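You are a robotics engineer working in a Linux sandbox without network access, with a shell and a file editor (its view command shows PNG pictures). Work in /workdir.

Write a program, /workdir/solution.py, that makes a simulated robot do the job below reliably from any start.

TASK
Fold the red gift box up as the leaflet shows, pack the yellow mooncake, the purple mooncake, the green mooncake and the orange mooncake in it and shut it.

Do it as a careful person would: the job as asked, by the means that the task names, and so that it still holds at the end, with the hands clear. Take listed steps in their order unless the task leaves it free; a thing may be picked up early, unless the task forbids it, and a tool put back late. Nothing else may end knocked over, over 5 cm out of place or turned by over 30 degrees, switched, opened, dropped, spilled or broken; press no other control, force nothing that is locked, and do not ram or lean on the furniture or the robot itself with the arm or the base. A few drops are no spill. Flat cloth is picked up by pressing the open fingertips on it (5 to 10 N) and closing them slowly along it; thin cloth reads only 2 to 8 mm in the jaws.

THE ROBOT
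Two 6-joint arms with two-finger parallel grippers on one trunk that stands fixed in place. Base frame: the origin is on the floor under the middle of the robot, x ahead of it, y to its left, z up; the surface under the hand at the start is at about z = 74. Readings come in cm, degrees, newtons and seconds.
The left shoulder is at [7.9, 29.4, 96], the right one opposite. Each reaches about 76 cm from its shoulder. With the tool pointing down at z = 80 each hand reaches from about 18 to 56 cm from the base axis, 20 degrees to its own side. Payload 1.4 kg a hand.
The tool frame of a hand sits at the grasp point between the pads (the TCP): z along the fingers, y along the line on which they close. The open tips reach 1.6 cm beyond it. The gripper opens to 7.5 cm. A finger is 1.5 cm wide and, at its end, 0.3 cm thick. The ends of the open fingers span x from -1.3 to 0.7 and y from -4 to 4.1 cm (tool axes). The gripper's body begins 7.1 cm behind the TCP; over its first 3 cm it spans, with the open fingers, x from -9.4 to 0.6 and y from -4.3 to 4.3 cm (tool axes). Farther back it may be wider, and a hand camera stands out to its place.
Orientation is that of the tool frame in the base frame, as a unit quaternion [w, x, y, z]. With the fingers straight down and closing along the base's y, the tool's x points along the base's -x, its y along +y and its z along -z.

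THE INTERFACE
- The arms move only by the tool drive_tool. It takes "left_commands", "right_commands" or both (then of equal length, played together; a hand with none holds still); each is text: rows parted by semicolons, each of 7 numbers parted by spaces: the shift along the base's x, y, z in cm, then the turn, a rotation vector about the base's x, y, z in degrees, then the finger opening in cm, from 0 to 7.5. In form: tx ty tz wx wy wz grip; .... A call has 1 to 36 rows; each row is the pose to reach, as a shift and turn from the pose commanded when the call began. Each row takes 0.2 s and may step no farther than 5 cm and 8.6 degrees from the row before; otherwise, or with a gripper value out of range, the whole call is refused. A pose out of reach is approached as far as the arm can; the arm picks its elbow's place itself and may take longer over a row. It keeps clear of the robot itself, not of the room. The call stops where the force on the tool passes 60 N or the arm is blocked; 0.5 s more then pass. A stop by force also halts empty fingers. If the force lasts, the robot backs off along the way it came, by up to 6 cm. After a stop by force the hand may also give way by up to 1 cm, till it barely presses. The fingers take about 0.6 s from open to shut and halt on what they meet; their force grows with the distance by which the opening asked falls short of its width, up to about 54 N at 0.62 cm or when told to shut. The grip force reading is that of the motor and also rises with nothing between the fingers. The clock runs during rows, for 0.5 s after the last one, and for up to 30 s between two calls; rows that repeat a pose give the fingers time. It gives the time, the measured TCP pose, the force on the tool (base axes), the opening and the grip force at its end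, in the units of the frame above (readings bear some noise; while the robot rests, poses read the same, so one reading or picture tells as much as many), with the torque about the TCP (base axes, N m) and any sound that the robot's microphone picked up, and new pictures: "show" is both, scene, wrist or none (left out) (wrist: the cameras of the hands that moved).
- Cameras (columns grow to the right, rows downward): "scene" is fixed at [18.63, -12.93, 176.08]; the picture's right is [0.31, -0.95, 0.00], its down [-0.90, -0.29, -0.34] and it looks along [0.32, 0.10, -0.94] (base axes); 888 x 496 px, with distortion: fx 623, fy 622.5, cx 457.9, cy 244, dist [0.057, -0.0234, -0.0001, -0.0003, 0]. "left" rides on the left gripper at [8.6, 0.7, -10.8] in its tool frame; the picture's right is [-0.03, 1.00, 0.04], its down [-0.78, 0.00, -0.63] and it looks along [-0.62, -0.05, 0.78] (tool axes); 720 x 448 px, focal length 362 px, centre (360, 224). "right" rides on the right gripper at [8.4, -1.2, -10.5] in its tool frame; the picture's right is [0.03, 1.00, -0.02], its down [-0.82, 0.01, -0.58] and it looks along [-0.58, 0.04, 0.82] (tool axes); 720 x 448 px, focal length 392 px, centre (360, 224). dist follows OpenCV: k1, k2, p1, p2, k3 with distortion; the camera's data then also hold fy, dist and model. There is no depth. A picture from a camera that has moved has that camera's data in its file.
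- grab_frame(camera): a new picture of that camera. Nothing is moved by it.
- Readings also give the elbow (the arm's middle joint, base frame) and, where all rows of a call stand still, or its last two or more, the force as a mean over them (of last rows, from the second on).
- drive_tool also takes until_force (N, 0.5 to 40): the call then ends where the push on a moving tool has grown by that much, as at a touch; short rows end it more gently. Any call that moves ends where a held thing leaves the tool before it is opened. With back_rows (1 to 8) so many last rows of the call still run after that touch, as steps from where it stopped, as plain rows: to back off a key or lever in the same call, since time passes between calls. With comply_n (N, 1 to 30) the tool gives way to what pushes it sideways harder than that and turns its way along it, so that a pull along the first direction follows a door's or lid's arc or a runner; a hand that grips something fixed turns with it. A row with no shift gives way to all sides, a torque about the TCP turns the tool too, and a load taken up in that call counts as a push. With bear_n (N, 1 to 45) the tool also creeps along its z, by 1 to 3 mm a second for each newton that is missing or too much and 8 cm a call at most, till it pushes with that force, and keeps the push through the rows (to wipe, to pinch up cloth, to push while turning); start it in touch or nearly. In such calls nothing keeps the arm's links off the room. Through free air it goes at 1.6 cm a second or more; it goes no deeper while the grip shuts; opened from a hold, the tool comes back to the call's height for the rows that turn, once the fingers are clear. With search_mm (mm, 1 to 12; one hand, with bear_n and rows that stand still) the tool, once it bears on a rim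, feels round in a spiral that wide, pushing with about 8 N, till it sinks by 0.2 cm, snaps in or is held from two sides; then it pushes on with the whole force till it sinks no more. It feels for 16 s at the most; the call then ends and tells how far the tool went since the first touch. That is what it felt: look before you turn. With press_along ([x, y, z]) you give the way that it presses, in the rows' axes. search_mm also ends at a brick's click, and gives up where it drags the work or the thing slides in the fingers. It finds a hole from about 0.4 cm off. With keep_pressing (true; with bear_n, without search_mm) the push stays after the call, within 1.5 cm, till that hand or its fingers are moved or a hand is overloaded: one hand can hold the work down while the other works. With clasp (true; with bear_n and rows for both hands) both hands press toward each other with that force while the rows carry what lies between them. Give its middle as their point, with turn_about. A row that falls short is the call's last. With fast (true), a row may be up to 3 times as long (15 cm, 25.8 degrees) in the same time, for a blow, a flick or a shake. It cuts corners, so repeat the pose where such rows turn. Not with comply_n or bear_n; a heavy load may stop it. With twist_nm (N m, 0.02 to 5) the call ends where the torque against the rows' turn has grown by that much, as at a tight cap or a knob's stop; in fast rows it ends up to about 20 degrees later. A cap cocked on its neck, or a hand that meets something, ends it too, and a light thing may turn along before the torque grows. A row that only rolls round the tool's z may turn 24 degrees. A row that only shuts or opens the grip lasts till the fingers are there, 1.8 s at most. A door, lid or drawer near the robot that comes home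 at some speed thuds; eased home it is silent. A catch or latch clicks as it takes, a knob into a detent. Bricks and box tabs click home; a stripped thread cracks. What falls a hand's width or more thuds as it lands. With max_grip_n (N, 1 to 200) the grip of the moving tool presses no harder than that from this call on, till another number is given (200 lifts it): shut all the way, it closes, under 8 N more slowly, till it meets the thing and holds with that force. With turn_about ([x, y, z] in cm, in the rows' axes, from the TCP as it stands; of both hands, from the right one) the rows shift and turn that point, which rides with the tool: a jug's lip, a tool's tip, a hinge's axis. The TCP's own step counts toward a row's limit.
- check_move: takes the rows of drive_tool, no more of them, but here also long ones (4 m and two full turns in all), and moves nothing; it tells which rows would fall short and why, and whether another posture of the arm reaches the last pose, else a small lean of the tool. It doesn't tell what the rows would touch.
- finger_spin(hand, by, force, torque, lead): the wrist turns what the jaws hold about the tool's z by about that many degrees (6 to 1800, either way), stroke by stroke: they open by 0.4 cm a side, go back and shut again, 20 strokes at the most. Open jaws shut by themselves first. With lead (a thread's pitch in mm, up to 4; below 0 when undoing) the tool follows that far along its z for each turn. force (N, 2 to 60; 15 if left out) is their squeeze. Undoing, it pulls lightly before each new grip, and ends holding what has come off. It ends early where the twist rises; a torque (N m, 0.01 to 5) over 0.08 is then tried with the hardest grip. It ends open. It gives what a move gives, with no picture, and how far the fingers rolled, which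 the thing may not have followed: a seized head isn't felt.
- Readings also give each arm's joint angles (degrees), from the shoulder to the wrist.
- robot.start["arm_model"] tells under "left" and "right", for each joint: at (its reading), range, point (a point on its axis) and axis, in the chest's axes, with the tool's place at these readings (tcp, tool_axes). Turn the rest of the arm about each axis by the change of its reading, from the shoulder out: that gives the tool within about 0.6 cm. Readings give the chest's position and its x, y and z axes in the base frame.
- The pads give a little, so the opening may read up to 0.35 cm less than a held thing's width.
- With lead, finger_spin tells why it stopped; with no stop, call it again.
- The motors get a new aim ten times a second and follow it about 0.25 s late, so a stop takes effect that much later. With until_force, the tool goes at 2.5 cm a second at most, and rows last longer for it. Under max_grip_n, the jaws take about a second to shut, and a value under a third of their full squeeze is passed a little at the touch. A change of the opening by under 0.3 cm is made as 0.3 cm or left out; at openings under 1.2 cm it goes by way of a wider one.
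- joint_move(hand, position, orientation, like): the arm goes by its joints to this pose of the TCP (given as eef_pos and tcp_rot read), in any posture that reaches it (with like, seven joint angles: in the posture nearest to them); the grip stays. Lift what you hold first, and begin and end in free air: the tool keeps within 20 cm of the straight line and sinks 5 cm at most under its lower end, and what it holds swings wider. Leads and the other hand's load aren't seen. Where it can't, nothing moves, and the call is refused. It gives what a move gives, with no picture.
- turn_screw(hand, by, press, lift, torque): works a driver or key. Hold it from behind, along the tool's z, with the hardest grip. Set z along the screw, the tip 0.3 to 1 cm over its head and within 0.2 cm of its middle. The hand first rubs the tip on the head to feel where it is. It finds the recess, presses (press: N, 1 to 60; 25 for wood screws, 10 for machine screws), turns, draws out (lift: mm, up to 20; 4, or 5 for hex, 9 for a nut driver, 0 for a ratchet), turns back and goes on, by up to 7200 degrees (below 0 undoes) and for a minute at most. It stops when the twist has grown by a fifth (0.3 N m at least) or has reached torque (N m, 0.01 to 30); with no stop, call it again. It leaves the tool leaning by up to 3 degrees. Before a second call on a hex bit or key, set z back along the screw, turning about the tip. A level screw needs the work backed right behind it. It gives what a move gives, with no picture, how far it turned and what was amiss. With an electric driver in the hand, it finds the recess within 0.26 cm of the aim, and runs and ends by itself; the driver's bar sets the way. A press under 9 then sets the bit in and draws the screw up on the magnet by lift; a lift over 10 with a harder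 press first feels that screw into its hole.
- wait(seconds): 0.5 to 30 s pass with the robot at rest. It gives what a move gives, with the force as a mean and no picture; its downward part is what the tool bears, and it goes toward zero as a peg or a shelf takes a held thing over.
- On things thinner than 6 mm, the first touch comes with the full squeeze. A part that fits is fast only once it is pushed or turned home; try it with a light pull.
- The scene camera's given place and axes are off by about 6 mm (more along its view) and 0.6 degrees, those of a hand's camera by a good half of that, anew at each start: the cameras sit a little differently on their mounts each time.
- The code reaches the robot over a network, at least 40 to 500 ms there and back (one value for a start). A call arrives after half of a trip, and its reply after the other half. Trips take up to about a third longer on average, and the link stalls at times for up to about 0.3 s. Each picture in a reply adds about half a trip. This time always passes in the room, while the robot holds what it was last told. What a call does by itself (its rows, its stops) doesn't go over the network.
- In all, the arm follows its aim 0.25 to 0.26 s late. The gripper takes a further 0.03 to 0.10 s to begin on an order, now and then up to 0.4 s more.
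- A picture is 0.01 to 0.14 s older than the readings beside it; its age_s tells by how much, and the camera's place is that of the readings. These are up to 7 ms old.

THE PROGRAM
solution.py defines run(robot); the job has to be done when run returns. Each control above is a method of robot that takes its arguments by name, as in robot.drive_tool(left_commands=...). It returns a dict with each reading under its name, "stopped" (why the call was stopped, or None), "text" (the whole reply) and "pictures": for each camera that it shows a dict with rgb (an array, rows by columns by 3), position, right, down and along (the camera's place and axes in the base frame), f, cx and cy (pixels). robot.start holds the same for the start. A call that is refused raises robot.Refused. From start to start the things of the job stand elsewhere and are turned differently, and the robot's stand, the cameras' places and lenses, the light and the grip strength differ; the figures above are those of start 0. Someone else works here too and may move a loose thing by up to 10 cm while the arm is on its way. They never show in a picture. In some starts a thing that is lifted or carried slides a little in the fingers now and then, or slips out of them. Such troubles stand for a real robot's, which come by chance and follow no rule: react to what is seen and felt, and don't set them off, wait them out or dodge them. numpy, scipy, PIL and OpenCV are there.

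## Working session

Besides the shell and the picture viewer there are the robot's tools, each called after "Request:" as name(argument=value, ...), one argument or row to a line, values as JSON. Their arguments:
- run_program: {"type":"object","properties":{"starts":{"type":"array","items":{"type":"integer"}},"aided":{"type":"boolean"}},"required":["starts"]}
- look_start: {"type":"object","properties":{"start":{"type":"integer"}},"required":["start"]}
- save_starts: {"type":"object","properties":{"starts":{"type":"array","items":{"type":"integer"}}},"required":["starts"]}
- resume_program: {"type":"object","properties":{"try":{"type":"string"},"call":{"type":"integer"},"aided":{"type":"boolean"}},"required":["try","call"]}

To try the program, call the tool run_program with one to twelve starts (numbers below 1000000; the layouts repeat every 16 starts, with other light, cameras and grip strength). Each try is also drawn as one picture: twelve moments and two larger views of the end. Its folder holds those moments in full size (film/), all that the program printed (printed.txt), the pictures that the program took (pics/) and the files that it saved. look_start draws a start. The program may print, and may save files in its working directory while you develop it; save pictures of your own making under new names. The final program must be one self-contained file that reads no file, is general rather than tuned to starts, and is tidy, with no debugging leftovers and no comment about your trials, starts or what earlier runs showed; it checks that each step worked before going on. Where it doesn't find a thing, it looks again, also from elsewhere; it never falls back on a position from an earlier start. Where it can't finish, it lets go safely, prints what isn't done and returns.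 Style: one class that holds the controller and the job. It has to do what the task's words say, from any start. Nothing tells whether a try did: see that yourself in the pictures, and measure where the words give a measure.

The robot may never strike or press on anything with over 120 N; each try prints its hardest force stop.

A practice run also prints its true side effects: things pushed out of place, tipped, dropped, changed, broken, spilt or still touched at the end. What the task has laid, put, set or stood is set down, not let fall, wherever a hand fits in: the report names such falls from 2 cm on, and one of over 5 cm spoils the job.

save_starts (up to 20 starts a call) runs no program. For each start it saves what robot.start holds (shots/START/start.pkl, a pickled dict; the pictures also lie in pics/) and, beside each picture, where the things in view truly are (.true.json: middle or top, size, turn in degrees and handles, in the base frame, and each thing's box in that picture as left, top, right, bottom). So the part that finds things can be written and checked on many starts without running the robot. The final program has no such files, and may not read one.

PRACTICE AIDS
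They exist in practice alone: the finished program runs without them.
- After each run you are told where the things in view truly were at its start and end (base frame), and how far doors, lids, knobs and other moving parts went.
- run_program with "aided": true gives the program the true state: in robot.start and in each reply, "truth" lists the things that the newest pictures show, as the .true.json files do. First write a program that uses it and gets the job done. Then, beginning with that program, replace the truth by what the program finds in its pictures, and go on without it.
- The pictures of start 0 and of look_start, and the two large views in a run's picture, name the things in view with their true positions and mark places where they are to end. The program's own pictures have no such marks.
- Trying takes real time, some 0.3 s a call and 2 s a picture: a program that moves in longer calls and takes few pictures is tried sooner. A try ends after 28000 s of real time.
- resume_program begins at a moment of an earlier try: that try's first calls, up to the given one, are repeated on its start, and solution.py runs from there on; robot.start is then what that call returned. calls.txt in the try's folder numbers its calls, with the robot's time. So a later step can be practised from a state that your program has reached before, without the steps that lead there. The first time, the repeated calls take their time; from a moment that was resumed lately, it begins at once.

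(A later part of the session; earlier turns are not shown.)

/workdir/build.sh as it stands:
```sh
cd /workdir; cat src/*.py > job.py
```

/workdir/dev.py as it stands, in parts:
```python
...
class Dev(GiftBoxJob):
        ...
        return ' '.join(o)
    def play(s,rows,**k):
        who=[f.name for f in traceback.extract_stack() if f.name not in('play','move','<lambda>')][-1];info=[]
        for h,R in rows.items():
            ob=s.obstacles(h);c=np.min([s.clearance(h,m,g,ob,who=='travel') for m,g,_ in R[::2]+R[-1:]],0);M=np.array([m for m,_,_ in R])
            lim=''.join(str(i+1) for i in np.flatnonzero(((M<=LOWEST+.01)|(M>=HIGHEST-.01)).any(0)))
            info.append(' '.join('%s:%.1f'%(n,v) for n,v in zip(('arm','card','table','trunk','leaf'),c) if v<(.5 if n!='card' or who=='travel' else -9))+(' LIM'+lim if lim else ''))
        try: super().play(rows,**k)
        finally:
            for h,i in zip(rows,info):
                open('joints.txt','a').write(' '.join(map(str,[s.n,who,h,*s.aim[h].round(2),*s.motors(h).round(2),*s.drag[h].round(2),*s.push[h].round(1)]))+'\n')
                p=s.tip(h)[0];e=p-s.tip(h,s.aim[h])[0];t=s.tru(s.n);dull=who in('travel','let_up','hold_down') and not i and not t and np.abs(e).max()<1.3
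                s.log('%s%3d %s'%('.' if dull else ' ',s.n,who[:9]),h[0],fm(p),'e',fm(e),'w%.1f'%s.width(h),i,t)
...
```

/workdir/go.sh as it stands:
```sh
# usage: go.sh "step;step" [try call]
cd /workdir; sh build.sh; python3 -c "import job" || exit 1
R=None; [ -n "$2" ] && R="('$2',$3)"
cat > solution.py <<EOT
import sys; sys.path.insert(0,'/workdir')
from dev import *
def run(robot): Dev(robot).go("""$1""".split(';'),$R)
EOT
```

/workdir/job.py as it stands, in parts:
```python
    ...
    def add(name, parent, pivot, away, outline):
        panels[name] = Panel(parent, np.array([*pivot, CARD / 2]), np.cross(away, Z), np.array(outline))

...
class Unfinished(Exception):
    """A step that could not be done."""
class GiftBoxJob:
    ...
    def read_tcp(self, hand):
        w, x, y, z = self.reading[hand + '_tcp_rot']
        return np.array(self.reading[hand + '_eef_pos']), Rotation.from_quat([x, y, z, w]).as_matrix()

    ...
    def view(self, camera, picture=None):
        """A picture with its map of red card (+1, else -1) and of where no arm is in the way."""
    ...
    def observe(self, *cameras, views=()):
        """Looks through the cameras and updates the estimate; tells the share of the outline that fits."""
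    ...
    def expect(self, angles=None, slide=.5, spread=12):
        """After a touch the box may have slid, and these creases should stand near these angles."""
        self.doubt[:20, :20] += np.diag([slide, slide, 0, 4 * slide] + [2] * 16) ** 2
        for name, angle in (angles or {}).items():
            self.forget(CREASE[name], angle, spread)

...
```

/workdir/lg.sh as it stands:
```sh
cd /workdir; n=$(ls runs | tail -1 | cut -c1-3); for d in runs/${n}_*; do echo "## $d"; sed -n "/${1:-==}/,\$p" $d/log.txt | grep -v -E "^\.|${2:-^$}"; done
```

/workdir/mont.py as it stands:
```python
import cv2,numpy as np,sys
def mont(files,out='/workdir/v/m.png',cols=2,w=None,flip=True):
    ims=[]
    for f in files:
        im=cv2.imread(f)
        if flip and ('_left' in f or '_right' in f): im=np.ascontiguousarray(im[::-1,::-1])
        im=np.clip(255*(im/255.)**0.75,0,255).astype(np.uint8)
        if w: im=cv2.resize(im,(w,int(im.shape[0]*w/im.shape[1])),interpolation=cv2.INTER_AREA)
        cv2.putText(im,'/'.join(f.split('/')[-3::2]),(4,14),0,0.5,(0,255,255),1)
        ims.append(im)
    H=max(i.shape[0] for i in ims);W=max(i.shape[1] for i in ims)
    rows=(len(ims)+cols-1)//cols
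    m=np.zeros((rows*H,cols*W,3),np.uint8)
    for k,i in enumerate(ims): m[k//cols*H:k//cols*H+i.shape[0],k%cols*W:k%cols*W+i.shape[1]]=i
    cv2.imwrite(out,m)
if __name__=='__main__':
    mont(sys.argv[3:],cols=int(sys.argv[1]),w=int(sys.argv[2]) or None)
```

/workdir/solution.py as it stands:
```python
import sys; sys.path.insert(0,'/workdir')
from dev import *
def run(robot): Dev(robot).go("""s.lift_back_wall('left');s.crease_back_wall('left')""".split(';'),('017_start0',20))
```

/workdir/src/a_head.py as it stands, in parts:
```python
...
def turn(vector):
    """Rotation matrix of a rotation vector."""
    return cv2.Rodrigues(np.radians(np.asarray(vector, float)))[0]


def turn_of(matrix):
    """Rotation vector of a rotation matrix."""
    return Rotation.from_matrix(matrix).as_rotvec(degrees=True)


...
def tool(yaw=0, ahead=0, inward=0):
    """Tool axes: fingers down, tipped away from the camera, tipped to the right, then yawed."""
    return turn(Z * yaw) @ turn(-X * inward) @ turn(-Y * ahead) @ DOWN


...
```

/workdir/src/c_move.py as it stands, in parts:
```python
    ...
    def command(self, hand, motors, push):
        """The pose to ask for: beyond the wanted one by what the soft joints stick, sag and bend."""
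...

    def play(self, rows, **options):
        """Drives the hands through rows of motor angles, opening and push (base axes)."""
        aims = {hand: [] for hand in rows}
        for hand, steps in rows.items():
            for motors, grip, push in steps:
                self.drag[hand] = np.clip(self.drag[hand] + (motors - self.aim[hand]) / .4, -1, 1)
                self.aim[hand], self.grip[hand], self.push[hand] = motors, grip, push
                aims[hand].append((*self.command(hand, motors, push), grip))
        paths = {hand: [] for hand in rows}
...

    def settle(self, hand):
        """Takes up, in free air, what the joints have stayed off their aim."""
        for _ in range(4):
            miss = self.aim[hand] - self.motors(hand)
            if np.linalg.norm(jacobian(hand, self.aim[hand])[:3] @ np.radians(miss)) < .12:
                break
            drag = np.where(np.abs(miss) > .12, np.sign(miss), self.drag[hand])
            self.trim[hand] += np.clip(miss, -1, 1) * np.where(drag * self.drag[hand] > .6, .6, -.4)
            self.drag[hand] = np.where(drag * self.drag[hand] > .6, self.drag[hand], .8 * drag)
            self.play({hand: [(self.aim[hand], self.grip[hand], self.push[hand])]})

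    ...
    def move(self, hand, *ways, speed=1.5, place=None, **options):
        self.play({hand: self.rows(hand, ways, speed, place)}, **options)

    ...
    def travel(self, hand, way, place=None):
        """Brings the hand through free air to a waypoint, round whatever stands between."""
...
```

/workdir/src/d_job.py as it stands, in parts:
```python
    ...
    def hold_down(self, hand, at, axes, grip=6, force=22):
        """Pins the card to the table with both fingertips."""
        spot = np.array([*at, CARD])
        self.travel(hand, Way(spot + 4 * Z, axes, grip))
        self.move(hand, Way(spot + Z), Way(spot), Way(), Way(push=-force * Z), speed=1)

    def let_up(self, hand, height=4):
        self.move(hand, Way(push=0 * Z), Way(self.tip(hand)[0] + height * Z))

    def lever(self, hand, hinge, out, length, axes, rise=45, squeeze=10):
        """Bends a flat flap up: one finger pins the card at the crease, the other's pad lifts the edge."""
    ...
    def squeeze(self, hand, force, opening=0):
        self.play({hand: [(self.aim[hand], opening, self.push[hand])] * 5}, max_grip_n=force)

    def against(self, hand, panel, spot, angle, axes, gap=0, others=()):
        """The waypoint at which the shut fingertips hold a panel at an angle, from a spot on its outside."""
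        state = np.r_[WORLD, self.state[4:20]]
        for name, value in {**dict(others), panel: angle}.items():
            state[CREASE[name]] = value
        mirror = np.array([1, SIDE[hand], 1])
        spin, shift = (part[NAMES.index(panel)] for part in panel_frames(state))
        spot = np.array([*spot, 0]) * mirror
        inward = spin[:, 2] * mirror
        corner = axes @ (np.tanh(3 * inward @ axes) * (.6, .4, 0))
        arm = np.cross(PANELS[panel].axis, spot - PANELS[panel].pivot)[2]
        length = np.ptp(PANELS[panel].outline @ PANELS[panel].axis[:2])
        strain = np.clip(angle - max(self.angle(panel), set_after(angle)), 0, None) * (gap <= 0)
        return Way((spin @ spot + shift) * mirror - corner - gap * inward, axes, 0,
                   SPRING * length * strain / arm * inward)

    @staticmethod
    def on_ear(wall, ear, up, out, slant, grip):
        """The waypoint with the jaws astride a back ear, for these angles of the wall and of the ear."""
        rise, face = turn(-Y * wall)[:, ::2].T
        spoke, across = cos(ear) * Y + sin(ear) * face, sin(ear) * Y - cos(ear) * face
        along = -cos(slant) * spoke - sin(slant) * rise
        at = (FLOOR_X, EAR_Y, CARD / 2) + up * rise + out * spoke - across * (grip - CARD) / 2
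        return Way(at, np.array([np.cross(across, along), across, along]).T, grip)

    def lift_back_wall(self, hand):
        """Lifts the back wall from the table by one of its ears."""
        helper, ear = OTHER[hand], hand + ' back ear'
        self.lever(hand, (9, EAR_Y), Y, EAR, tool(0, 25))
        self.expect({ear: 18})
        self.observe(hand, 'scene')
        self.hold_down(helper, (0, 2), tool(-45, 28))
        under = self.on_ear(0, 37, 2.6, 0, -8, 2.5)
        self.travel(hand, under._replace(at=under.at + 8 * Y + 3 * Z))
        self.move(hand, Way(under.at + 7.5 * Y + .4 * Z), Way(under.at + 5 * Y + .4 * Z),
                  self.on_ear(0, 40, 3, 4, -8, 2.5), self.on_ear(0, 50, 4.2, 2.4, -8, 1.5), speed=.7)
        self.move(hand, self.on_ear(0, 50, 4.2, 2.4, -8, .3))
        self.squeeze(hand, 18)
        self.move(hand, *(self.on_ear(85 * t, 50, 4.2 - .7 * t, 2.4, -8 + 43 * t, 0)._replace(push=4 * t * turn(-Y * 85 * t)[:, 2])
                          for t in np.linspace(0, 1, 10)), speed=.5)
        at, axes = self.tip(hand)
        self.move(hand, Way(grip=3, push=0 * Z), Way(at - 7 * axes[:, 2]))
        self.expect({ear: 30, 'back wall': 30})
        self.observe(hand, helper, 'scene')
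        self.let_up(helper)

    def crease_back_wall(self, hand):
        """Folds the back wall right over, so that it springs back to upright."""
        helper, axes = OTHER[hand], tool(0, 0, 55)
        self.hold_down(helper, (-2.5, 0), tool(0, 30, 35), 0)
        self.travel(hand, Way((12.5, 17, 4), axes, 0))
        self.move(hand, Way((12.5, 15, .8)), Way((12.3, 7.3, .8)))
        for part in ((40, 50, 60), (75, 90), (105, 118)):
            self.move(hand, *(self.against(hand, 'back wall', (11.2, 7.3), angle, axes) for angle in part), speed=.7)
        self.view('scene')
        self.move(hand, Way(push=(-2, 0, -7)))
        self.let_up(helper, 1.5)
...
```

Request:
resume_program(
  try="017_start0",
  call=20,
  aided=true,
)

```text
start 0: the program ran to its end; ended at 60 s after 14 calls; force stops 0; side effects: none; picture: runs/024_start0/film.png
truly, at the start (base frame, cm): red gift box middle [41.1, 4.8, 74.2], turned -88.0 degrees; yellow mooncake middle [48.2, 31.4, 75.2], turned -49.0 degrees; red gift box inside top [41.5, 4.8, 74.3], turned -88.0 degrees; purple mooncake middle [59.1, -26.0, 75.2], turned -62.0 degrees; green mooncake middle [50.6, 41.9, 75.2], turned 158.0 degrees; orange mooncake middle [30.7, -20.9, 75.2], turned 83.0 degrees; red gift box right front ear middle [32.0, -7.8, 74.2], turned to -0.0 degrees (shut 90.0, open 0.0); red gift box front wall middle [31.6, 4.5, 74.2], turned to 0.0 degrees (shut 90.0, open 0.0); red gift box left front ear middle [31.3, 16.9, 74.2], turned to -0.0 degrees (shut 90.0, open 0.0); red gift box left wall top middle [40.6, 21.3, 74.2], turned to 0.0 degrees (shut 90.0, open 0.0); red gift box left outer wall middle [40.7, 17.8, 74.2], turned to 0.0 degrees (shut 90.0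, open 0.0); red gift box left inner wall middle [40.5, 24.7, 74.2], turned to 0.0 degrees (shut 90.0, open 0.0); red gift box right outer wall middle [41.5, -8.2, 74.2], turned to 0.0 degrees (shut 90.0, open 0.0); red gift box right wall top middle [41.6, -11.7, 74.2], turned to 0.0 degrees (shut 90.0, open 0.0); red gift box right inner wall middle [41.7, -15.1, 74.2], turned to 0.0 degrees (shut 90.0, open 0.0); red gift box left back ear middle [50.1, 17.4, 74.2], turned to 0.0 degrees (shut 90.0, open 0.0)
truly, at the end (base frame, cm): red gift box middle [41.1, 4.7, 74.2], turned -88.0 degrees; yellow mooncake middle [48.2, 31.4, 75.2], turned -49.0 degrees; red gift box inside top [41.5, 4.7, 74.3], turned -88.0 degrees; purple mooncake middle [59.1, -26.0, 75.2], turned -62.0 degrees; green mooncake middle [50.6, 41.9, 75.2], turned 158.0 degrees; orange mooncake middle [30.7, -20.9, 75.2], turned 83.0 degrees; red gift box front wall middle [31.6, 4.4, 74.2], turned to -0.0 degrees (shut 90.0, open 0.0); red gift box left back ear middle [50.1, 17.2, 75.2], turned to 19.6 degrees (shut 90.0, open 0.0); red gift box left outer wall middle [40.7, 17.7, 74.2], turned to 0.2 degrees (shut 90.0, open 0.0); red gift box left lid wing middle [59.8, 16.4, 74.2], turned to 0.1 degrees (shut 90.0, open 0.0); red gift box left wall top middle [40.6, 21.2, 74.2], turned to -0.0 degrees (shut 90.0, open 0.0); red gift box back wall middle [50.6, 5.0, 74.2], turned to -0.0 degrees (shut 90.0, open 0.0); red gift box left front ear middle [31.3, 16.8, 74.2], turned to 0.0 degrees (shut 90.0, open 0.0); red gift box right front ear middle [32.1, -7.9, 74.2], turned to 0.0 degrees (shut 90.0, open 0.0); red gift box left inner wall middle [40.5, 24.6, 74.2], turned to -0.0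 degrees (shut 90.0, open 0.0); red gift box right outer wall middle [41.5, -8.3, 74.2], turned to 0.0 degrees (shut 90.0, open 0.0)
truly, parts that move: red gift box right front ear turns from 90 (shut) to 0 (open) degrees: -0 at the start, -0 to -0 on the way, 0 at the end; red gift box front wall turns from 90 (shut) to 0 (open) degrees: 0 at the start, 0 to 0 on the way, -0 at the end; red gift box left front ear turns from 90 (shut) to 0 (open) degrees: -0 at the start, -0 to -0 on the way, 0 at the end; red gift box left wall top turns from 90 (shut) to 0 (open) degrees: 0 at the start, 0 to 0 on the way, -0 at the end; red gift box left outer wall turns from 90 (shut) to 0 (open) degrees: 0 at the start, 0 to 0.2 on the way, 0.2 at the end; red gift box left inner wall turns from 90 (shut) to 0 (open) degrees: 0 at the start, 0 to 0 on the way, -0 at the end; red gift box right outer wall turns from 90 (shut) to 0 (open) degrees: 0 at the start, 0 to 0 on the way, 0 at the end; red gift box right wall top turns from 90 (shut) to 0 (open) degrees: 0 at the start, 0 to 0 on the way, 0 at the end
```

```bash
cd /workdir && sh lg.sh == settle
```

```text
## runs/024_start0
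== s.lift_back_wall('left') from call 20 t 30.5
  22 lever l 8.9,12.3,0.8 e -0.1,-0.0,-0.2 w7.5  
  25 lever l 8.8,12.0,-0.2 e -0.2,-0.0,-0.3 w7.5  
  26 squeeze l 8.9,12.0,-0.1 e -0.1,0.0,-0.3 w6.9  
  27 lever l 9.0,11.2,1.9 e -0.0,0.2,-0.8 w5.5  lbe=47
  28 lever l 9.1,11.5,3.0 e 0.1,0.5,0.2 w6.9  lbe=20
  29 lever l 9.4,11.8,8.5 e 0.3,0.3,0.6 w7.5  
  31 OBS ls 0.94 0.1,-0.2,-0.2,-0.3 lbe=19 0.1s
   !! {'right hand out of reach, approached as far as the arm can': 'row 28 (row 28: the arm would meet the other arm; short by 1.9 cm and 0.0 degrees)'}
   !! {'right hand out of reach, approached as far as the arm can': 'row 1 (row 1: the arm would meet the other arm; short by 4.9 cm and 1.0 degrees)'}
  34 travel r -5.8,-0.8,6.1 e -5.8,-2.8,1.8 w6.0 arm:-2.7 
EXC Refused('row 1 steps farther than a row can; nothing moved') [('lift_back_wall', 845), ('hold_down', 786), ('travel', 751), ('play', 41), ('play', 665), ('g', 11), ('call', 68), ('_answer', 54)]
```

```bash
cd /workdir && python3 - <<'E'
s=open('src/c_move.py').read()
a=s.index("    def play(self");b=s.index("    def settle")
s=s[:a]+'''    def drive(self, hand, poses, **options):
        """One call through as many of the poses as it takes; tells how many are done and why it ended early."""
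        origin, axes = self.commanded[hand]
        path, (at, spin) = [], self.commanded[hand]
        for i, (goal, goal_spin, grip) in enumerate(poses[:36]):
            shift, swing = goal - at, turn_of(goal_spin @ spin.T)
            count = 1 + int(max(np.linalg.norm(shift) / 4.8, np.linalg.norm(swing) / 8.4))
            path += [(at + shift * t, turn(swing * t) @ spin, grip, int(i + t)) for t in np.arange(1, count + 1) / count]
            at, spin = goal, goal_spin
        path = path[:36]
        text = ';'.join(' '.join(f'{number:.3f}' for number in (*(at - origin), *turn_of(spin @ axes.T), grip))
                        for at, spin, grip, _ in path)
        self.reading = self.robot.drive_tool(**{hand + '_commands': text}, **options)
        why = self.reading['stopped'] or ''.join(self.reading[key] for key in self.reading if 'out of reach' in key)
        if not why:
            self.commanded[hand] = path[-1][:2]
            return path[-1][3], ''
        self.commanded[hand] = self.read_tcp(hand)
        self.adrift.add(hand)
        row = re.search(r'row (\\d+)', why)
        return path[min(int(row[1]), len(path)) - 1][3] if row else 0, why

    def play(self, hand, rows, **options):
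        """Drives a hand through rows of motor angles, opening and push (base axes)."""
        poses = []
        for motors, grip, push in rows:
            self.drag[hand] = np.clip(self.drag[hand] + (motors - self.aim[hand]) / .4, -1, 1)
            self.aim[hand], self.grip[hand], self.push[hand] = motors, grip, push
            poses.append((*self.command(hand, motors, push), grip))
        stops = 0
        while poses:
            done, why = self.drive(hand, poses, **options)
            poses, stops = poses[done:], stops + bool(why)
            if stops > 3 or (self.reading['stopped'] and 'left the tool' not in why):
                self.aim[hand], self.push[hand] = self.motors(hand), np.zeros(3)
                raise Unfinished(f'the {hand} hand was stopped: {why}')

'''+s[b:]
import re
for f in ('c_move','d_job'):
    t=s if f=='c_move' else open('src/d_job.py').read()
    t=re.sub(r"self\.play\(\{hand: (.*?)\}(, |\))",r"self.play(hand, \1\2",t)
    t=t.replace("""        self.hold_down(helper, (0, 2), tool(-45, 28))
        under = self.on_ear(0, 37, 2.6, 0, -8, 2.5)
        self.travel(hand, under._replace(at=under.at + 8 * Y + 3 * Z))
""","""        under = self.on_ear(0, 37, 2.6, 0, -8, 2.5)
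        self.travel(hand, under._replace(at=under.at + 8 * Y + 3 * Z))
        self.hold_down(helper, (0, 2), tool(-45, 28))
""")
    open('src/%s.py'%f,'w').write(t)
s=open('dev.py').read()
s=s.replace("def play(s,rows,**k):\n","def play(s,hand,rws,**k):\n        rows={hand:rws}\n").replace("super().play(rows,**k)","super().play(hand,rws,**k)")
open('dev.py','w').write(s)
E
grep -n "self.play" src/*.py | cut -c1-150
sh go.sh "s.lift_back_wall('left');s.crease_back_wall('left')" 017_start0 20
```

```text
src/c_move.py:98:            self.play(hand, [(self.aim[hand], self.grip[hand], self.push[hand])])
src/c_move.py:126:        self.play(hand, self.rows(hand, ways, speed, place), **options)
src/c_move.py:161:        self.play(hand, [(motors, grip, np.zeros(3)) for motors in best[1]])
src/d_job.py:54:        self.play(hand, [(self.aim[hand], span, -2 * Z)] * 2)
src/d_job.py:58:        self.play(hand, [(self.aim[hand], opening, self.push[hand])] * 5, max_grip_n=force)
```

Request:
resume_program(
  try="017_start0",
  call=20,
  aided=true,
)

```text
start 0: the program ran to its end; ended at 115 s after 40 calls; force stops 0; side effects: none; picture: runs/025_start0/film.png
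truly, at the start (base frame, cm): red gift box middle [41.1, 4.8, 74.2], turned -88.0 degrees; yellow mooncake middle [48.2, 31.4, 75.2], turned -49.0 degrees; red gift box inside top [41.5, 4.8, 74.3], turned -88.0 degrees; purple mooncake middle [59.1, -26.0, 75.2], turned -62.0 degrees; green mooncake middle [50.6, 41.9, 75.2], turned 158.0 degrees; orange mooncake middle [30.7, -20.9, 75.2], turned 83.0 degrees; red gift box right front ear middle [32.0, -7.8, 74.2], turned to -0.0 degrees (shut 90.0, open 0.0); red gift box front wall middle [31.6, 4.5, 74.2], turned to 0.0 degrees (shut 90.0, open 0.0); red gift box left front ear middle [31.3, 16.9, 74.2], turned to -0.0 degrees (shut 90.0, open 0.0); red gift box left wall top middle [40.6, 21.3, 74.2], turned to 0.0 degrees (shut 90.0, open 0.0); red gift box left outer wall middle [40.7, 17.8, 74.2], turned to 0.0 degrees (shut 90.0, open 0.0); red gift box left inner wall middle [40.5, 24.7, 74.2], turned to 0.0 degrees (shut 90.0, open 0.0); red gift box right outer wall middle [41.5, -8.2, 74.2], turned to 0.0 degrees (shut 90.0, open 0.0); red gift box right wall top middle [41.6, -11.7, 74.2], turned to 0.0 degrees (shut 90.0, open 0.0); red gift box right inner wall middle [41.7, -15.1, 74.2], turned to 0.0 degrees (shut 90.0, open 0.0); red gift box left back ear middle [50.1, 17.4, 74.2], turned to 0.0 degrees (shut 90.0, open 0.0)
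truly, at the end (base frame, cm): red gift box middle [36.2, -2.3, 74.2], turned -82.0 degrees; yellow mooncake middle [48.2, 31.4, 75.2], turned -49.0 degrees; red gift box inside top [36.6, -2.3, 74.3], turned -82.0 degrees; purple mooncake middle [59.1, -26.0, 75.2], turned -62.0 degrees; green mooncake middle [50.6, 41.9, 75.2], turned 158.0 degrees; orange mooncake middle [29.8, -22.7, 75.2], turned 90.0 degrees; red gift box left lid wing middle [50.9, 10.8, 82.1], turned to -7.8 degrees (shut 90.0, open 0.0); red gift box right inner wall middle [38.9, -22.1, 74.2], turned to -0.0 degrees (shut 90.0, open 0.0); red gift box right wall top middle [38.5, -18.7, 74.2], turned to 0.0 degrees (shut 90.0, open 0.0); red gift box right outer wall middle [38.0, -15.2, 74.2], turned to 0.0 degrees (shut 90.0, open 0.0); red gift box right front ear middle [28.6, -15.8, 74.2], turned to 0.1 degrees (shut 90.0, open 0.0); red gift box left back ear middle [42.3, 10.6, 77.2], turned to 28.7 degrees (shut 90.0, open 0.0); red gift box right back ear middle [46.5, -13.4, 76.1], turned to 0.0 degrees (shut 90.0, open 0.0); red gift box left inner wall middle [33.5, 17.4, 74.2], turned to 0.0 degrees (shut 90.0, open 0.0); red gift box left wall top middle [34.0, 14.0, 74.2], turned to 0.0 degrees (shut 90.0, open 0.0); red gift box left outer wall middle [34.5, 10.6, 74.2], turned to -0.0 degrees (shut 90.0, open 0.0)
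truly, parts that move: red gift box right front ear turns from 90 (shut) to 0 (open) degrees: -0 at the start, -0 to 0.1 on the way, 0.1 at the end; red gift box front wall turns from 90 (shut) to 0 (open) degrees: 0 at the start, 0 to 0.1 on the way, 0.1 at the end; red gift box left front ear turns from 90 (shut) to 0 (open) degrees: -0 at the start, -0 to 0.1 on the way, 0.1 at the end; red gift box left wall top turns from 90 (shut) to 0 (open) degrees: 0 at the start, 0 to 0 on the way, 0 at the end; red gift box left outer wall turns from 90 (shut) to 0 (open) degrees: 0 at the start, 0 to 0 on the way, -0 at the end; red gift box left inner wall turns from 90 (shut) to 0 (open) degrees: 0 at the start, 0 to 0 on the way, 0 at the end; red gift box right outer wall turns from 90 (shut) to 0 (open) degrees: 0 at the start, 0 to 0.1 on the way, 0 at the end; red gift box right wall top turns from 90 (shut) to 0 (open) degrees: 0 at the start, 0 to 0 on the way, 0 at the end
```

```bash
cd /workdir && sh lg.sh OBS settle
```

```text
## runs/025_start0
  30 OBS ls 0.93 0.1,-0.2,-0.2,-0.1 lbe=14 0.1s
  34 lift_back l 10.4,10.7,2.5 e -0.2,0.1,0.1 w1.6  lbe=47
  35 lift_back l 10.5,11.1,2.1 e -0.1,0.1,0.1 w0.3  lbe=50
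  36 squeeze l 10.5,11.1,2.1 e -0.1,0.0,0.1 w0.3  
  37 lift_back l 5.0,11.1,4.4 e -0.0,-0.1,0.6 w0.5  lbe=54 bw=68
  38 lift_back l 1.2,14.7,9.2 e 0.3,-0.1,0.5 w3.0  lbe=28 bw=26
  41 OBS lrs 0.76 -0.3,-0.5,-0.1,0.1 bw=26 lbe=28 0.3s
== s.crease_back_wall('left') from call 42 t 80.9
  46 crease_ba l 12.6,8.3,0.6 e 0.3,1.0,-0.2 w0.0  box(41.3 4.5 74.2 -1 t0) llw=3 bw=29
  47 crease_ba l 10.2,8.4,3.4 e 0.6,0.9,-0.5 w0.0  lbe=34 llw=0 bw=58
  48 crease_ba l 9.0,8.3,4.0 e 1.8,1.0,-1.0 w0.0  llw=-12 bw=73 lid=-5
  49 crease_ba l 7.2,8.5,4.2 e 2.4,1.4,-0.6 w0.0  lbe=29 llw=-24 bw=94 lid=-7
  51 crease_ba l 7.3,8.6,4.0 e 2.4,1.5,-0.7 w0.0  
  52 let_up r -3.3,0.3,1.1 e 0.1,-0.2,0.3 w0.0  box(37.1 1.3 74.2 7 t0) llw=-7 bw=53 lid=-0
  53 crease_ba r -5.4,28.1,12.4 e 0.6,0.1,0.4 w0.0  box(36.9 1.0 74.2 8 t0) bw=49
  54 crease_ba l 2.3,8.7,0.0 e -0.8,1.6,-3.3 w0.0  box(34.9 -1.8 74.2 14 t0) ora(30.2 -22.1 75.2 89 t0) bw=38
  55 crease_ba l 2.2,8.6,-0.1 e 0.3,1.6,-1.3 w0.0  box(34.6 -2.3 74.2 14 t0) ora(30.0 -22.6 75.2 88 t0)
  57 crease_ba l 11.2,18.0,6.3 e 0.2,-0.0,0.3 w0.0  box(36.2 -2.3 74.2 8 t0) ora(29.8 -22.7 75.2 90 t0)
  60 OBS lrs 0.11 4.5,6.6,-0.1,-5.9 bw=85? lbe=30? llw=-1(-8) 4.0s
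```

```bash
cd /workdir && python3 - <<'E'
s=open('src/d_job.py').read()
s=s[:s.index("    @staticmethod\n    def on_ear")]
s+='''    @staticmethod
    def on_wing(lid, wing, out, grip, wall=None):
        """The waypoint with the jaws astride a wing, for these slopes of the lid, the wing and the back wall."""
        wall = lid if wall is None else wall
        rise, face = turn(-Y * lid)[:, ::2].T
        spoke, across = cos(wing) * Y + sin(wing) * face, sin(wing) * Y - cos(wing) * face
        along = -cos(12) * spoke + sin(12) * rise
        at = ((FLOOR_X, LID_Y, CARD / 2) + turn(-Y * wall) @ X * WALL + 6.5 * rise + out * spoke
              - across * (grip - CARD) / 2)
        return Way(at, np.array([np.cross(across, along), across, along]).T, grip, face * wall / 30)

    def lift_back_wall(self, hand):
        """Lifts the lid, and the back wall with it, by one of its wings."""
        helper, wing = OTHER[hand], hand + ' lid wing'
        self.lever(hand, (20, LID_Y), Y, WING, tool(0, 28))
        self.expect({wing: 18})
        self.observe(hand, 'scene')
        under = self.on_wing(0, 37, 0, 2.5)
        self.travel(hand, under._replace(at=under.at + 7.5 * Y + 3 * Z))
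        self.hold_down(helper, (1, 2), tool(-45, 28))
        self.move(hand, Way(under.at + 7 * Y + .4 * Z), Way(under.at + 4.5 * Y + .4 * Z),
                  self.on_wing(0, 40, 3.5, 2.5), self.on_wing(0, 42, 1.8, 1.5), self.on_wing(0, 42, 1.8, CARD), speed=.7)
        self.squeeze(hand, 25)
        for part in np.linspace(0, 1, 13)[1:].reshape(3, 4):
            self.move(hand, *(self.on_wing(78 * t, 42, 1.8, 0, 95 * t) for t in part), speed=1)
        self.view('scene')
        at, axes = self.tip(hand)
        self.move(hand, Way(grip=3, push=0 * Z), self.on_wing(50, 35, 2.5, 3)._replace(push=0 * Z), Way(self.on_wing(50, 30, 8, 3).at))
        self.expect({wing: 20, 'back wall': 42, 'lid': 0})
        self.observe(hand, helper, 'scene')
        self.let_up(helper)

    def crease_back_wall(self, hand):
        """Folds the back wall right over, so that it springs back to upright."""
        helper, axes = OTHER[hand], tool(0, 0, 58)
        self.travel(hand, Way((16, 17, 4), axes, 0))
        self.hold_down(helper, (-3.5, 0), tool(0, 38, 30), 0)
        self.move(hand, Way((16, 15, .8)), Way((16, 6.8, .8)), Way((13, 6.8, 1.5)))
        for part in ((60,), (75, 90), (105, 120), (130, 142)):
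            self.move(hand, *(self.against(hand, 'back wall', (11.4, 6.8), angle, axes) for angle in part), speed=.7)
        self.view('scene')
        self.move(hand, Way(push=(-1.5, 0, -7.5)))
        self.let_up(helper, 1)
        self.move(helper, Way((-7, 18, 2)), Way((-7, 22, 8)))
        for part in ((150, 160), (170, 176)):
            self.move(hand, *(self.against(hand, 'back wall', (11.4, 6.8), angle, tool(0, 0, 58 - (angle - 142) / 2))._replace(push=-8 * Z) for angle in part), speed=.7)
        self.view('scene')
        self.move(hand, *(self.against(hand, 'back wall', (11.4, 6.8), angle, axes, .3) for angle in (150, 125, 100, 70)), Way((11, 18, 6)))
        self.expect({'back wall': 85})
        self.observe(hand, helper, 'scene')
'''
open('src/d_job.py','w').write(s)
E
sh go.sh "s.lift_back_wall('left');s.crease_back_wall('left')" 017_start0 20
```

```text
(no output)
```

Request:
resume_program(
  try="017_start0",
  call=20,
  aided=true,
)

```text
start 0: the program ran to its end; ended at 124 s after 46 calls; force stops 0; side effects: none; picture: runs/026_start0/film.png
truly, at the start (base frame, cm): red gift box middle [41.1, 4.8, 74.2], turned -88.0 degrees; yellow mooncake middle [48.2, 31.4, 75.2], turned -49.0 degrees; red gift box inside top [41.5, 4.8, 74.3], turned -88.0 degrees; purple mooncake middle [59.1, -26.0, 75.2], turned -62.0 degrees; green mooncake middle [50.6, 41.9, 75.2], turned 158.0 degrees; orange mooncake middle [30.7, -20.9, 75.2], turned 83.0 degrees; red gift box right front ear middle [32.0, -7.8, 74.2], turned to -0.0 degrees (shut 90.0, open 0.0); red gift box front wall middle [31.6, 4.5, 74.2], turned to 0.0 degrees (shut 90.0, open 0.0); red gift box left front ear middle [31.3, 16.9, 74.2], turned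 to -0.0 degrees (shut 90.0, open 0.0); red gift box left wall top middle [40.6, 21.3, 74.2], turned to 0.0 degrees (shut 90.0, open 0.0); red gift box left outer wall middle [40.7, 17.8, 74.2], turned to 0.0 degrees (shut 90.0, open 0.0); red gift box left inner wall middle [40.5, 24.7, 74.2], turned to 0.0 degrees (shut 90.0, open 0.0); red gift box right outer wall middle [41.5, -8.2, 74.2], turned to 0.0 degrees (shut 90.0, open 0.0); red gift box right wall top middle [41.6, -11.7, 74.2], turned to 0.0 degrees (shut 90.0, open 0.0); red gift box right inner wall middle [41.7, -15.1, 74.2], turned to 0.0 degrees (shut 90.0, open 0.0); red gift box left back ear middle [50.1, 17.4, 74.2], turned to 0.0 degrees (shut 90.0, open 0.0)
truly, at the end (base frame, cm): red gift box middle [36.6, -1.4, 74.2], turned -81.0 degrees; yellow mooncake middle [48.2, 31.4, 75.2], turned -49.0 degrees; red gift box inside top [36.9, -1.4, 74.3], turned -81.0 degrees; purple mooncake middle [59.1, -26.0, 75.2], turned -62.0 degrees; green mooncake middle [50.6, 41.9, 75.2], turned 158.0 degrees; orange mooncake middle [30.6, -21.6, 75.2], turned 91.0 degrees; red gift box right wall top middle [39.2, -17.7, 74.3], turned to 0.0 degrees (shut 90.0, open 0.0); red gift box right outer wall middle [38.7, -14.3, 74.2], turned to 0.5 degrees (shut 90.0, open 0.0); red gift box right front ear middle [29.3, -15.2, 74.2], turned to 0.6 degrees (shut 90.0, open 0.0); red gift box right inner wall middle [39.8, -21.1, 74.3], turned to 0.0 degrees (shut 90.0, open 0.0); red gift box left lid wing middle [50.9, 12.0, 81.9], turned to 20.7 degrees (shut 90.0, open 0.0); red gift box right back ear middle [46.9, -12.3, 76.4], turned to 0.0 degrees (shut 90.0, open 0.0); red gift box left back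 ear middle [42.9, 12.1, 76.4], turned to 1.2 degrees (shut 90.0, open 0.0); red gift box front wall middle [27.2, -3.0, 74.2], turned to 0.1 degrees (shut 90.0, open 0.0); red gift box left inner wall middle [33.3, 18.2, 74.2], turned to 0.0 degrees (shut 90.0, open 0.0); red gift box left wall top middle [33.9, 14.8, 74.2], turned to -0.0 degrees (shut 90.0, open 0.0)
truly, parts that move: red gift box right front ear turns from 90 (shut) to 0 (open) degrees: -0 at the start, -0 to 0.6 on the way, 0.6 at the end; red gift box front wall turns from 90 (shut) to 0 (open) degrees: 0 at the start, 0 to 0.1 on the way, 0.1 at the end; red gift box left front ear turns from 90 (shut) to 0 (open) degrees: -0 at the start, -0 to 0.1 on the way, 0.1 at the end; red gift box left wall top turns from 90 (shut) to 0 (open) degrees: 0 at the start, 0 to 0 on the way, -0 at the end; red gift box left outer wall turns from 90 (shut) to 0 (open) degrees: 0 at the start, 0 to 0 on the way, -0 at the end; red gift box left inner wall turns from 90 (shut) to 0 (open) degrees: 0 at the start, 0 to 0 on the way, 0 at the end; red gift box right outer wall turns from 90 (shut) to 0 (open) degrees: 0 at the start, 0 to 0.5 on the way, 0.5 at the end; red gift box right wall top turns from 90 (shut) to 0 (open) degrees: 0 at the start, 0 to 0 on the way, 0 at the end
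```

```bash
cd /workdir && sh lg.sh OBS settle
```

```text
## runs/026_start0
  33 OBS ls 0.98 0.1,-0.2,-0.2,-0.6 llw=17 0.1s
  34 travel l 19.3,15.6,3.7 e 0.1,0.0,-0.3 w2.4 leaf:0.4 LIM3 
  37 lift_back l 19.0,9.9,1.3 e -0.2,-0.2,-0.1 w0.3 leaf:0.2 llw=39
  38 squeeze l 19.0,9.9,1.3 e -0.2,-0.2,-0.1 w0.2 leaf:0.4 
  39 lift_back l 17.2,10.0,6.9 e 0.1,-0.2,-0.4 w0.2  llw=42 lid=4 bw=24
  40 lift_back l 12.4,10.0,11.5 e -0.0,-0.2,-0.1 w0.2  lid=-2 bw=57
  41 lift_back l 6.5,10.2,12.8 e 0.3,0.0,-0.2 w0.2  LIM4 box(40.7 4.9 74.2 3 t0) bw=80
  43 lift_back l 10.8,15.2,13.6 e 0.1,0.2,0.3 w3.0  LIM4 llw=20 bw=31
  46 OBS lrs 0.80 0.2,-0.4,-0.2,-0.6 bw=30 llw=21 0.4s
== s.crease_back_wall('left') from call 47 t 88.8
  48 travel l 16.1,17.0,4.1 e 0.1,-0.0,0.1 w0.0  LIM3 
  51 crease_ba l 13.9,7.5,2.1 e 0.9,0.7,0.6 w0.0  llw=41 lid=0 bw=29
  52 crease_ba l 10.7,7.6,4.0 e 1.1,0.6,-0.1 w0.0  lid=-14 bw=51
  53 crease_ba l 8.7,7.5,5.2 e 1.6,0.7,0.0 w0.0  lid=-30 bw=72
  54 crease_ba l 6.5,7.6,5.4 e 1.9,0.9,0.6 w0.0  lid=-46 bw=92
  55 crease_ba l 5.5,7.6,5.3 e 2.4,1.0,1.6 w0.0  lid=-53 bw=102
  57 crease_ba l 5.5,7.6,5.1 e 2.4,1.0,1.4 w0.0  
  58 let_up r -3.8,0.3,0.8 e 0.3,-0.2,0.5 w0.0  box(36.4 1.4 74.2 14 t0) llw=24 lid=-26 bw=64
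  59 crease_ba r -6.3,21.9,8.7 e 0.7,-0.1,0.7 w0.0  box(35.9 0.2 74.2 16 t0) bw=56
  60 crease_ba l 1.7,7.8,0.0 e -0.5,1.3,-2.2 w0.0  box(35.6 -0.4 74.2 16 t0) ora(30.7 -21.1 75.2 85 t0) llw=21 bw=50
  61 crease_ba l 1.6,7.8,-0.1 e 0.0,1.3,-1.0 w0.0  box(35.4 -1.1 74.2 15 t0) ora(30.6 -21.5 75.2 90 t0)
  63 crease_ba l 11.1,17.8,6.4 e 0.1,-0.2,0.4 w0.0  box(36.6 -1.4 74.2 9 t0)
  66 OBS lrs 0.11 4.3,5.9,-0.2,-5.6 bw=85? llw=21 2.4s
```

```bash
cd /workdir && python3 - <<'E'
s=open('src/d_job.py').read()
s=s.replace("def against(self, hand, panel, spot, angle, axes, gap=0, others=()):","def against(self, hand, panel, spot, angle, axes, gap=0, others=(), grip=0):")
s=s.replace("""* mirror - corner - gap * inward, axes, 0,
""","""* mirror - corner - gap * inward + axes[:, 1] * grip / 2, axes, abs(grip),
""")
a=s.index("        helper, axes = OTHER[hand], tool(0, 0, 58)");b=s.index("        self.view('scene')\n        self.move(hand, Way(push=(-1.5")
s=s[:a]+'''        helper, axes = OTHER[hand], tool(0, 0, 60)
        self.travel(hand, Way((14.5, 18, 5), axes, 3))
        self.hold_down(helper, (-3.5, 0), tool(0, 38, 30), 0)
        self.move(hand, Way((14.5, 16, 2.1)), Way((14, 8, 2.1)))
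        for part in ((50, 60,), (75, 90), (105, 120), (130, 142)):
            self.move(hand, *(self.against(hand, 'back wall', (11.4, 7.2), angle, axes, grip=3) for angle in part), speed=.7)
'''+s[b:]
s=s.replace("(11.4, 6.8)","(11.4, 7.2)")
open('src/d_job.py','w').write(s)
E
sh go.sh "s.crease_back_wall('left')" 026_start0 47; head -3 runs/026_start0/calls.txt | cut -c1-150; tail -2 runs/026_start0/calls.txt | cut -c1-100
```

```text
1 3.4 s drive_tool
2 5.6 s drive_tool
3 5.7 s grab_frame
65 123.8 s grab_frame
66 123.9 s grab_frame
```

Request:
resume_program(
  try="026_start0",
  call=47,
  aided=true,
)

```text
start 0: the program ran to its end; ended at 124 s after 19 calls; force stops 0; side effects: none; picture: runs/027_start0/film.png
truly, at the start (base frame, cm): red gift box middle [41.1, 4.8, 74.2], turned -88.0 degrees; yellow mooncake middle [48.2, 31.4, 75.2], turned -49.0 degrees; red gift box inside top [41.5, 4.8, 74.3], turned -88.0 degrees; purple mooncake middle [59.1, -26.0, 75.2], turned -62.0 degrees; green mooncake middle [50.6, 41.9, 75.2], turned 158.0 degrees; orange mooncake middle [30.7, -20.9, 75.2], turned 83.0 degrees; red gift box right front ear middle [32.0, -7.8, 74.2], turned to -0.0 degrees (shut 90.0, open 0.0); red gift box front wall middle [31.6, 4.5, 74.2], turned to 0.0 degrees (shut 90.0, open 0.0); red gift box left front ear middle [31.3, 16.9, 74.2], turned to -0.0 degrees (shut 90.0, open 0.0); red gift box left wall top middle [40.6, 21.3, 74.2], turned to 0.0 degrees (shut 90.0, open 0.0); red gift box left outer wall middle [40.7, 17.8, 74.2], turned to 0.0 degrees (shut 90.0, open 0.0); red gift box left inner wall middle [40.5, 24.7, 74.2], turned to 0.0 degrees (shut 90.0, open 0.0); red gift box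 right outer wall middle [41.5, -8.2, 74.2], turned to 0.0 degrees (shut 90.0, open 0.0); red gift box right wall top middle [41.6, -11.7, 74.2], turned to 0.0 degrees (shut 90.0, open 0.0); red gift box right inner wall middle [41.7, -15.1, 74.2], turned to 0.0 degrees (shut 90.0, open 0.0); red gift box left back ear middle [50.1, 17.4, 74.2], turned to 0.0 degrees (shut 90.0, open 0.0)
truly, at the end (base frame, cm): red gift box middle [36.0, 0.4, 74.2], turned -67.0 degrees; yellow mooncake middle [48.2, 31.4, 75.2], turned -49.0 degrees; red gift box inside top [36.3, 0.6, 74.3], turned -67.0 degrees; purple mooncake middle [59.1, -26.0, 75.2], turned -62.0 degrees; green mooncake middle [50.6, 41.9, 75.2], turned 158.0 degrees; orange mooncake middle [30.7, -20.9, 75.2], turned 83.0 degrees; red gift box right front ear middle [32.1, -14.6, 74.2], turned to 0.2 degrees (shut 90.0, open 0.0); red gift box left lid wing middle [44.0, 15.7, 84.8], turned to 20.8 degrees (shut 90.0, open 0.0); red gift box right wall top middle [42.4, -14.8, 74.2], turned to 0.0 degrees (shut 90.0, open 0.0); red gift box right outer wall middle [41.0, -11.5, 74.2], turned to 0.1 degrees (shut 90.0, open 0.0); red gift box right inner wall middle [43.7, -17.9, 74.2], turned to 0.0 degrees (shut 90.0, open 0.0); red gift box left back ear middle [38.7, 15.0, 76.7], turned to 1.3 degrees (shut 90.0, open 0.0); red gift box right back ear middle [48.3, -7.8, 76.6], turned to 0.0 degrees (shut 90.0, open 0.0); red gift box front wall middle [27.2, -3.3, 74.2], turned to 0.1 degrees (shut 90.0, open 0.0); red gift box lid middle [48.8, 5.8, 84.2], turned to -0.6 degrees (shut 90.0, open 0.0); red gift box tuck flap middle [53.8, 8.0, 91.4], turned to 0.1 degrees (shut 90.0, open 0.0)
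truly, parts that move: red gift box right front ear turns from 90 (shut) to 0 (open) degrees: -0 at the start, -0 to 0.2 on the way, 0.2 at the end; red gift box front wall turns from 90 (shut) to 0 (open) degrees: 0 at the start, 0 to 0.1 on the way, 0.1 at the end; red gift box left front ear turns from 90 (shut) to 0 (open) degrees: -0 at the start, -0 to -0 on the way, 0 at the end; red gift box left wall top turns from 90 (shut) to 0 (open) degrees: 0 at the start, 0 to 0.1 on the way, 0.1 at the end; red gift box left outer wall turns from 90 (shut) to 0 (open) degrees: 0 at the start, 0 to 0 on the way, -0 at the end; red gift box left inner wall turns from 90 (shut) to 0 (open) degrees: 0 at the start, 0 to 0 on the way, -0 at the end; red gift box right outer wall turns from 90 (shut) to 0 (open) degrees: 0 at the start, 0 to 0.2 on the way, 0.1 at the end; red gift box right wall top turns from 90 (shut) to 0 (open) degrees: 0 at the start, 0 to 0 on the way, 0 at the end
```

```bash
cd /workdir && sh lg.sh == settle
```

```text
## runs/027_start0
== s.crease_back_wall('left') from call 47 t 88.8
  48 travel l 14.4,17.9,4.8 e -0.1,-0.1,-0.2 w3.0  LIM34 
  51 crease_ba l 13.8,8.8,1.7 e -0.2,0.8,-0.4 w3.0  llw=38
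  52 crease_ba l 10.0,8.5,3.4 e 0.3,0.3,0.5 w3.0  bw=61 llw=29
  53 crease_ba l 6.9,8.5,4.2 e -0.2,0.5,0.3 w3.0  bw=89 llw=21 lbe=2
  54 crease_ba l 6.1,8.4,4.1 e 1.5,0.7,0.5 w3.0  bw=100 lbe=4
  55 crease_ba l 5.6,8.4,3.8 e 2.5,0.6,1.4 w3.0  bw=110
  57 crease_ba l 5.8,8.3,3.1 e 2.7,0.6,0.7 w3.0  
  58 let_up r -3.8,0.3,0.8 e 0.3,-0.2,0.5 w0.0  box(37.4 3.6 74.2 16 t0) bw=66 lbe=1
  59 crease_ba r -6.1,21.9,8.8 e 0.9,-0.1,0.8 w0.0  box(36.9 2.9 74.2 19 t0) bw=59
  60 crease_ba l 1.9,8.3,0.1 e -0.3,1.4,-2.2 w0.0  box(36.2 1.4 74.2 22 t0) bw=56
  61 crease_ba l 1.9,8.2,-0.0 e 0.3,1.3,-0.9 w0.0  box(36.0 0.4 74.2 23 t0)
  63 crease_ba l 11.4,18.1,6.3 e 0.4,0.1,0.3 w0.0  
  66 OBS lrs 0.14 4.9,4.1,-0.2,-19.6 bw=85? llw=21 2.4s
```

```bash
cd /workdir && ls runs/027_start0/pics/*png | tail -5; python3 mont.py 1 0 $(ls runs/027_start0/pics/*scene.png | tail -2 | head -1)
```

```text
runs/027_start0/pics/076_scene.png
runs/027_start0/pics/083_scene.png
runs/027_start0/pics/085_left.png
runs/027_start0/pics/086_right.png
runs/027_start0/pics/087_scene.png
```

View /workdir/v/m.png

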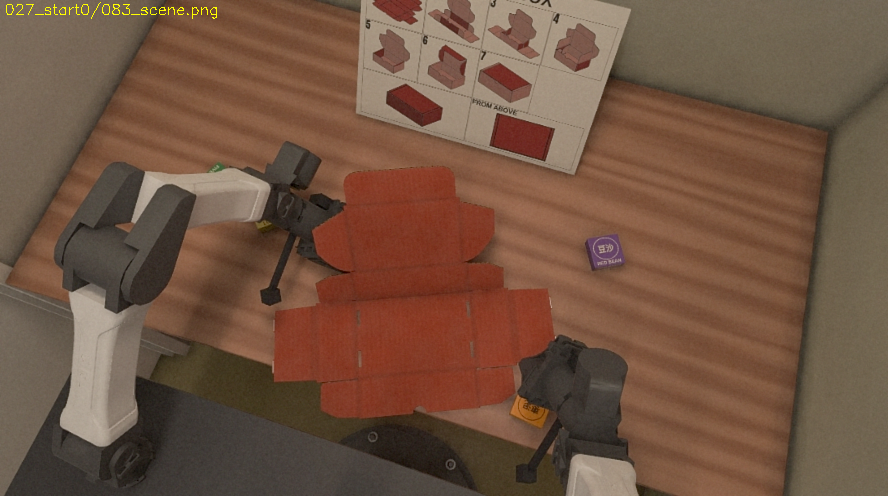

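```bash
cd /workdir && python3 mont.py 1 0 runs/027_start0/pics/076_scene.png
```

```text
(no output)
```

View /workdir/v/m.png

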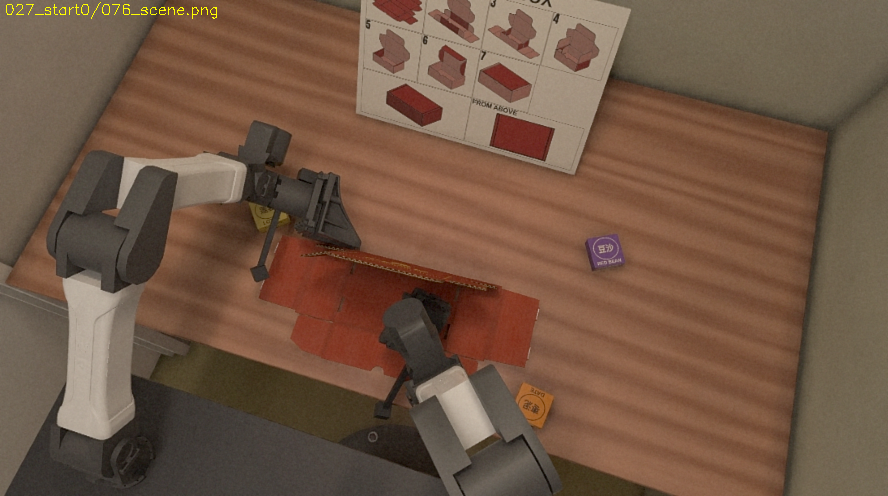

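```bash
cd /workdir && python3 - <<'E'
s=open('src/d_job.py').read()
s=s.replace("angle, axes, grip=3) for","angle, axes, grip=3 * (angle < 85)) for").replace("(75, 90), (105, 120)","(80, 90), (105, 120)").replace("(11.4, 7.2)","(11.8, 7)")
open('src/d_job.py','w').write(s)
E
sh go.sh "s.crease_back_wall('left')" 026_start0 47
```

```text
(no output)
```

Request:
resume_program(
  try="026_start0",
  call=47,
  aided=true,
)

```text
start 0: the program ran to its end; ended at 125 s after 19 calls; force stops 0; side effects: none; picture: runs/028_start0/film.png
truly, at the start (base frame, cm): red gift box middle [41.1, 4.8, 74.2], turned -88.0 degrees; yellow mooncake middle [48.2, 31.4, 75.2], turned -49.0 degrees; red gift box inside top [41.5, 4.8, 74.3], turned -88.0 degrees; purple mooncake middle [59.1, -26.0, 75.2], turned -62.0 degrees; green mooncake middle [50.6, 41.9, 75.2], turned 158.0 degrees; orange mooncake middle [30.7, -20.9, 75.2], turned 83.0 degrees; red gift box right front ear middle [32.0, -7.8, 74.2], turned to -0.0 degrees (shut 90.0, open 0.0); red gift box front wall middle [31.6, 4.5, 74.2], turned to 0.0 degrees (shut 90.0, open 0.0); red gift box left front ear middle [31.3, 16.9, 74.2], turned to -0.0 degrees (shut 90.0, open 0.0); red gift box left wall top middle [40.6, 21.3, 74.2], turned to 0.0 degrees (shut 90.0, open 0.0); red gift box left outer wall middle [40.7, 17.8, 74.2], turned to 0.0 degrees (shut 90.0, open 0.0); red gift box left inner wall middle [40.5, 24.7, 74.2], turned to 0.0 degrees (shut 90.0, open 0.0); red gift box right outer wall middle [41.5, -8.2, 74.2], turned to 0.0 degrees (shut 90.0, open 0.0); red gift box right wall top middle [41.6, -11.7, 74.2], turned to 0.0 degrees (shut 90.0, open 0.0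); red gift box right inner wall middle [41.7, -15.1, 74.2], turned to 0.0 degrees (shut 90.0, open 0.0); red gift box left back ear middle [50.1, 17.4, 74.2], turned to 0.0 degrees (shut 90.0, open 0.0)
truly, at the end (base frame, cm): red gift box middle [36.0, 2.3, 74.2], turned -68.0 degrees; yellow mooncake middle [48.2, 31.4, 75.2], turned -49.0 degrees; red gift box inside top [36.3, 2.5, 74.3], turned -68.0 degrees; purple mooncake middle [59.1, -26.0, 75.2], turned -62.0 degrees; green mooncake middle [50.6, 41.9, 75.2], turned 158.0 degrees; orange mooncake middle [30.7, -20.9, 75.2], turned 83.0 degrees; red gift box right front ear middle [32.0, -12.7, 74.2], turned to 0.0 degrees (shut 90.0, open 0.0); red gift box left lid wing middle [42.3, 16.8, 85.9], turned to 20.6 degrees (shut 90.0, open 0.0); red gift box right inner wall middle [43.5, -16.1, 74.2], turned to 0.0 degrees (shut 90.0, open 0.0); red gift box right wall top middle [42.2, -12.9, 74.2], turned to 0.0 degrees (shut 90.0, open 0.0); red gift box right outer wall middle [40.9, -9.7, 74.2], turned to 0.0 degrees (shut 90.0, open 0.0); red gift box left back ear middle [38.4, 16.7, 76.9], turned to 1.1 degrees (shut 90.0, open 0.0); red gift box lid middle [47.1, 6.9, 85.4], turned to -0.5 degrees (shut 90.0, open 0.0); red gift box right back ear middle [47.8, -6.1, 76.9], turned to 0.0 degrees (shut 90.0, open 0.0); red gift box tuck flap middle [50.9, 8.5, 93.4], turned to -1.3 degrees (shut 90.0, open 0.0); red gift box front wall middle [27.2, -1.3, 74.2], turned to 0.0 degrees (shut 90.0, open 0.0)
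truly, parts that move: red gift box right front ear turns from 90 (shut) to 0 (open) degrees: -0 at the start, -0 to -0 on the way, 0 at the end; red gift box front wall turns from 90 (shut) to 0 (open) degrees: 0 at the start, 0 to 0 on the way, 0 at the end; red gift box left front ear turns from 90 (shut) to 0 (open) degrees: -0 at the start, -0 to -0 on the way, 0 at the end; red gift box left wall top turns from 90 (shut) to 0 (open) degrees: 0 at the start, 0 to 0 on the way, -0 at the end; red gift box left outer wall turns from 90 (shut) to 0 (open) degrees: 0 at the start, 0 to 0 on the way, -0 at the end; red gift box left inner wall turns from 90 (shut) to 0 (open) degrees: 0 at the start, 0 to 0 on the way, 0 at the end; red gift box right outer wall turns from 90 (shut) to 0 (open) degrees: 0 at the start, 0 to 0 on the way, 0 at the end; red gift box right wall top turns from 90 (shut) to 0 (open) degrees: 0 at the start, 0 to 0 on the way, 0 at the end
```

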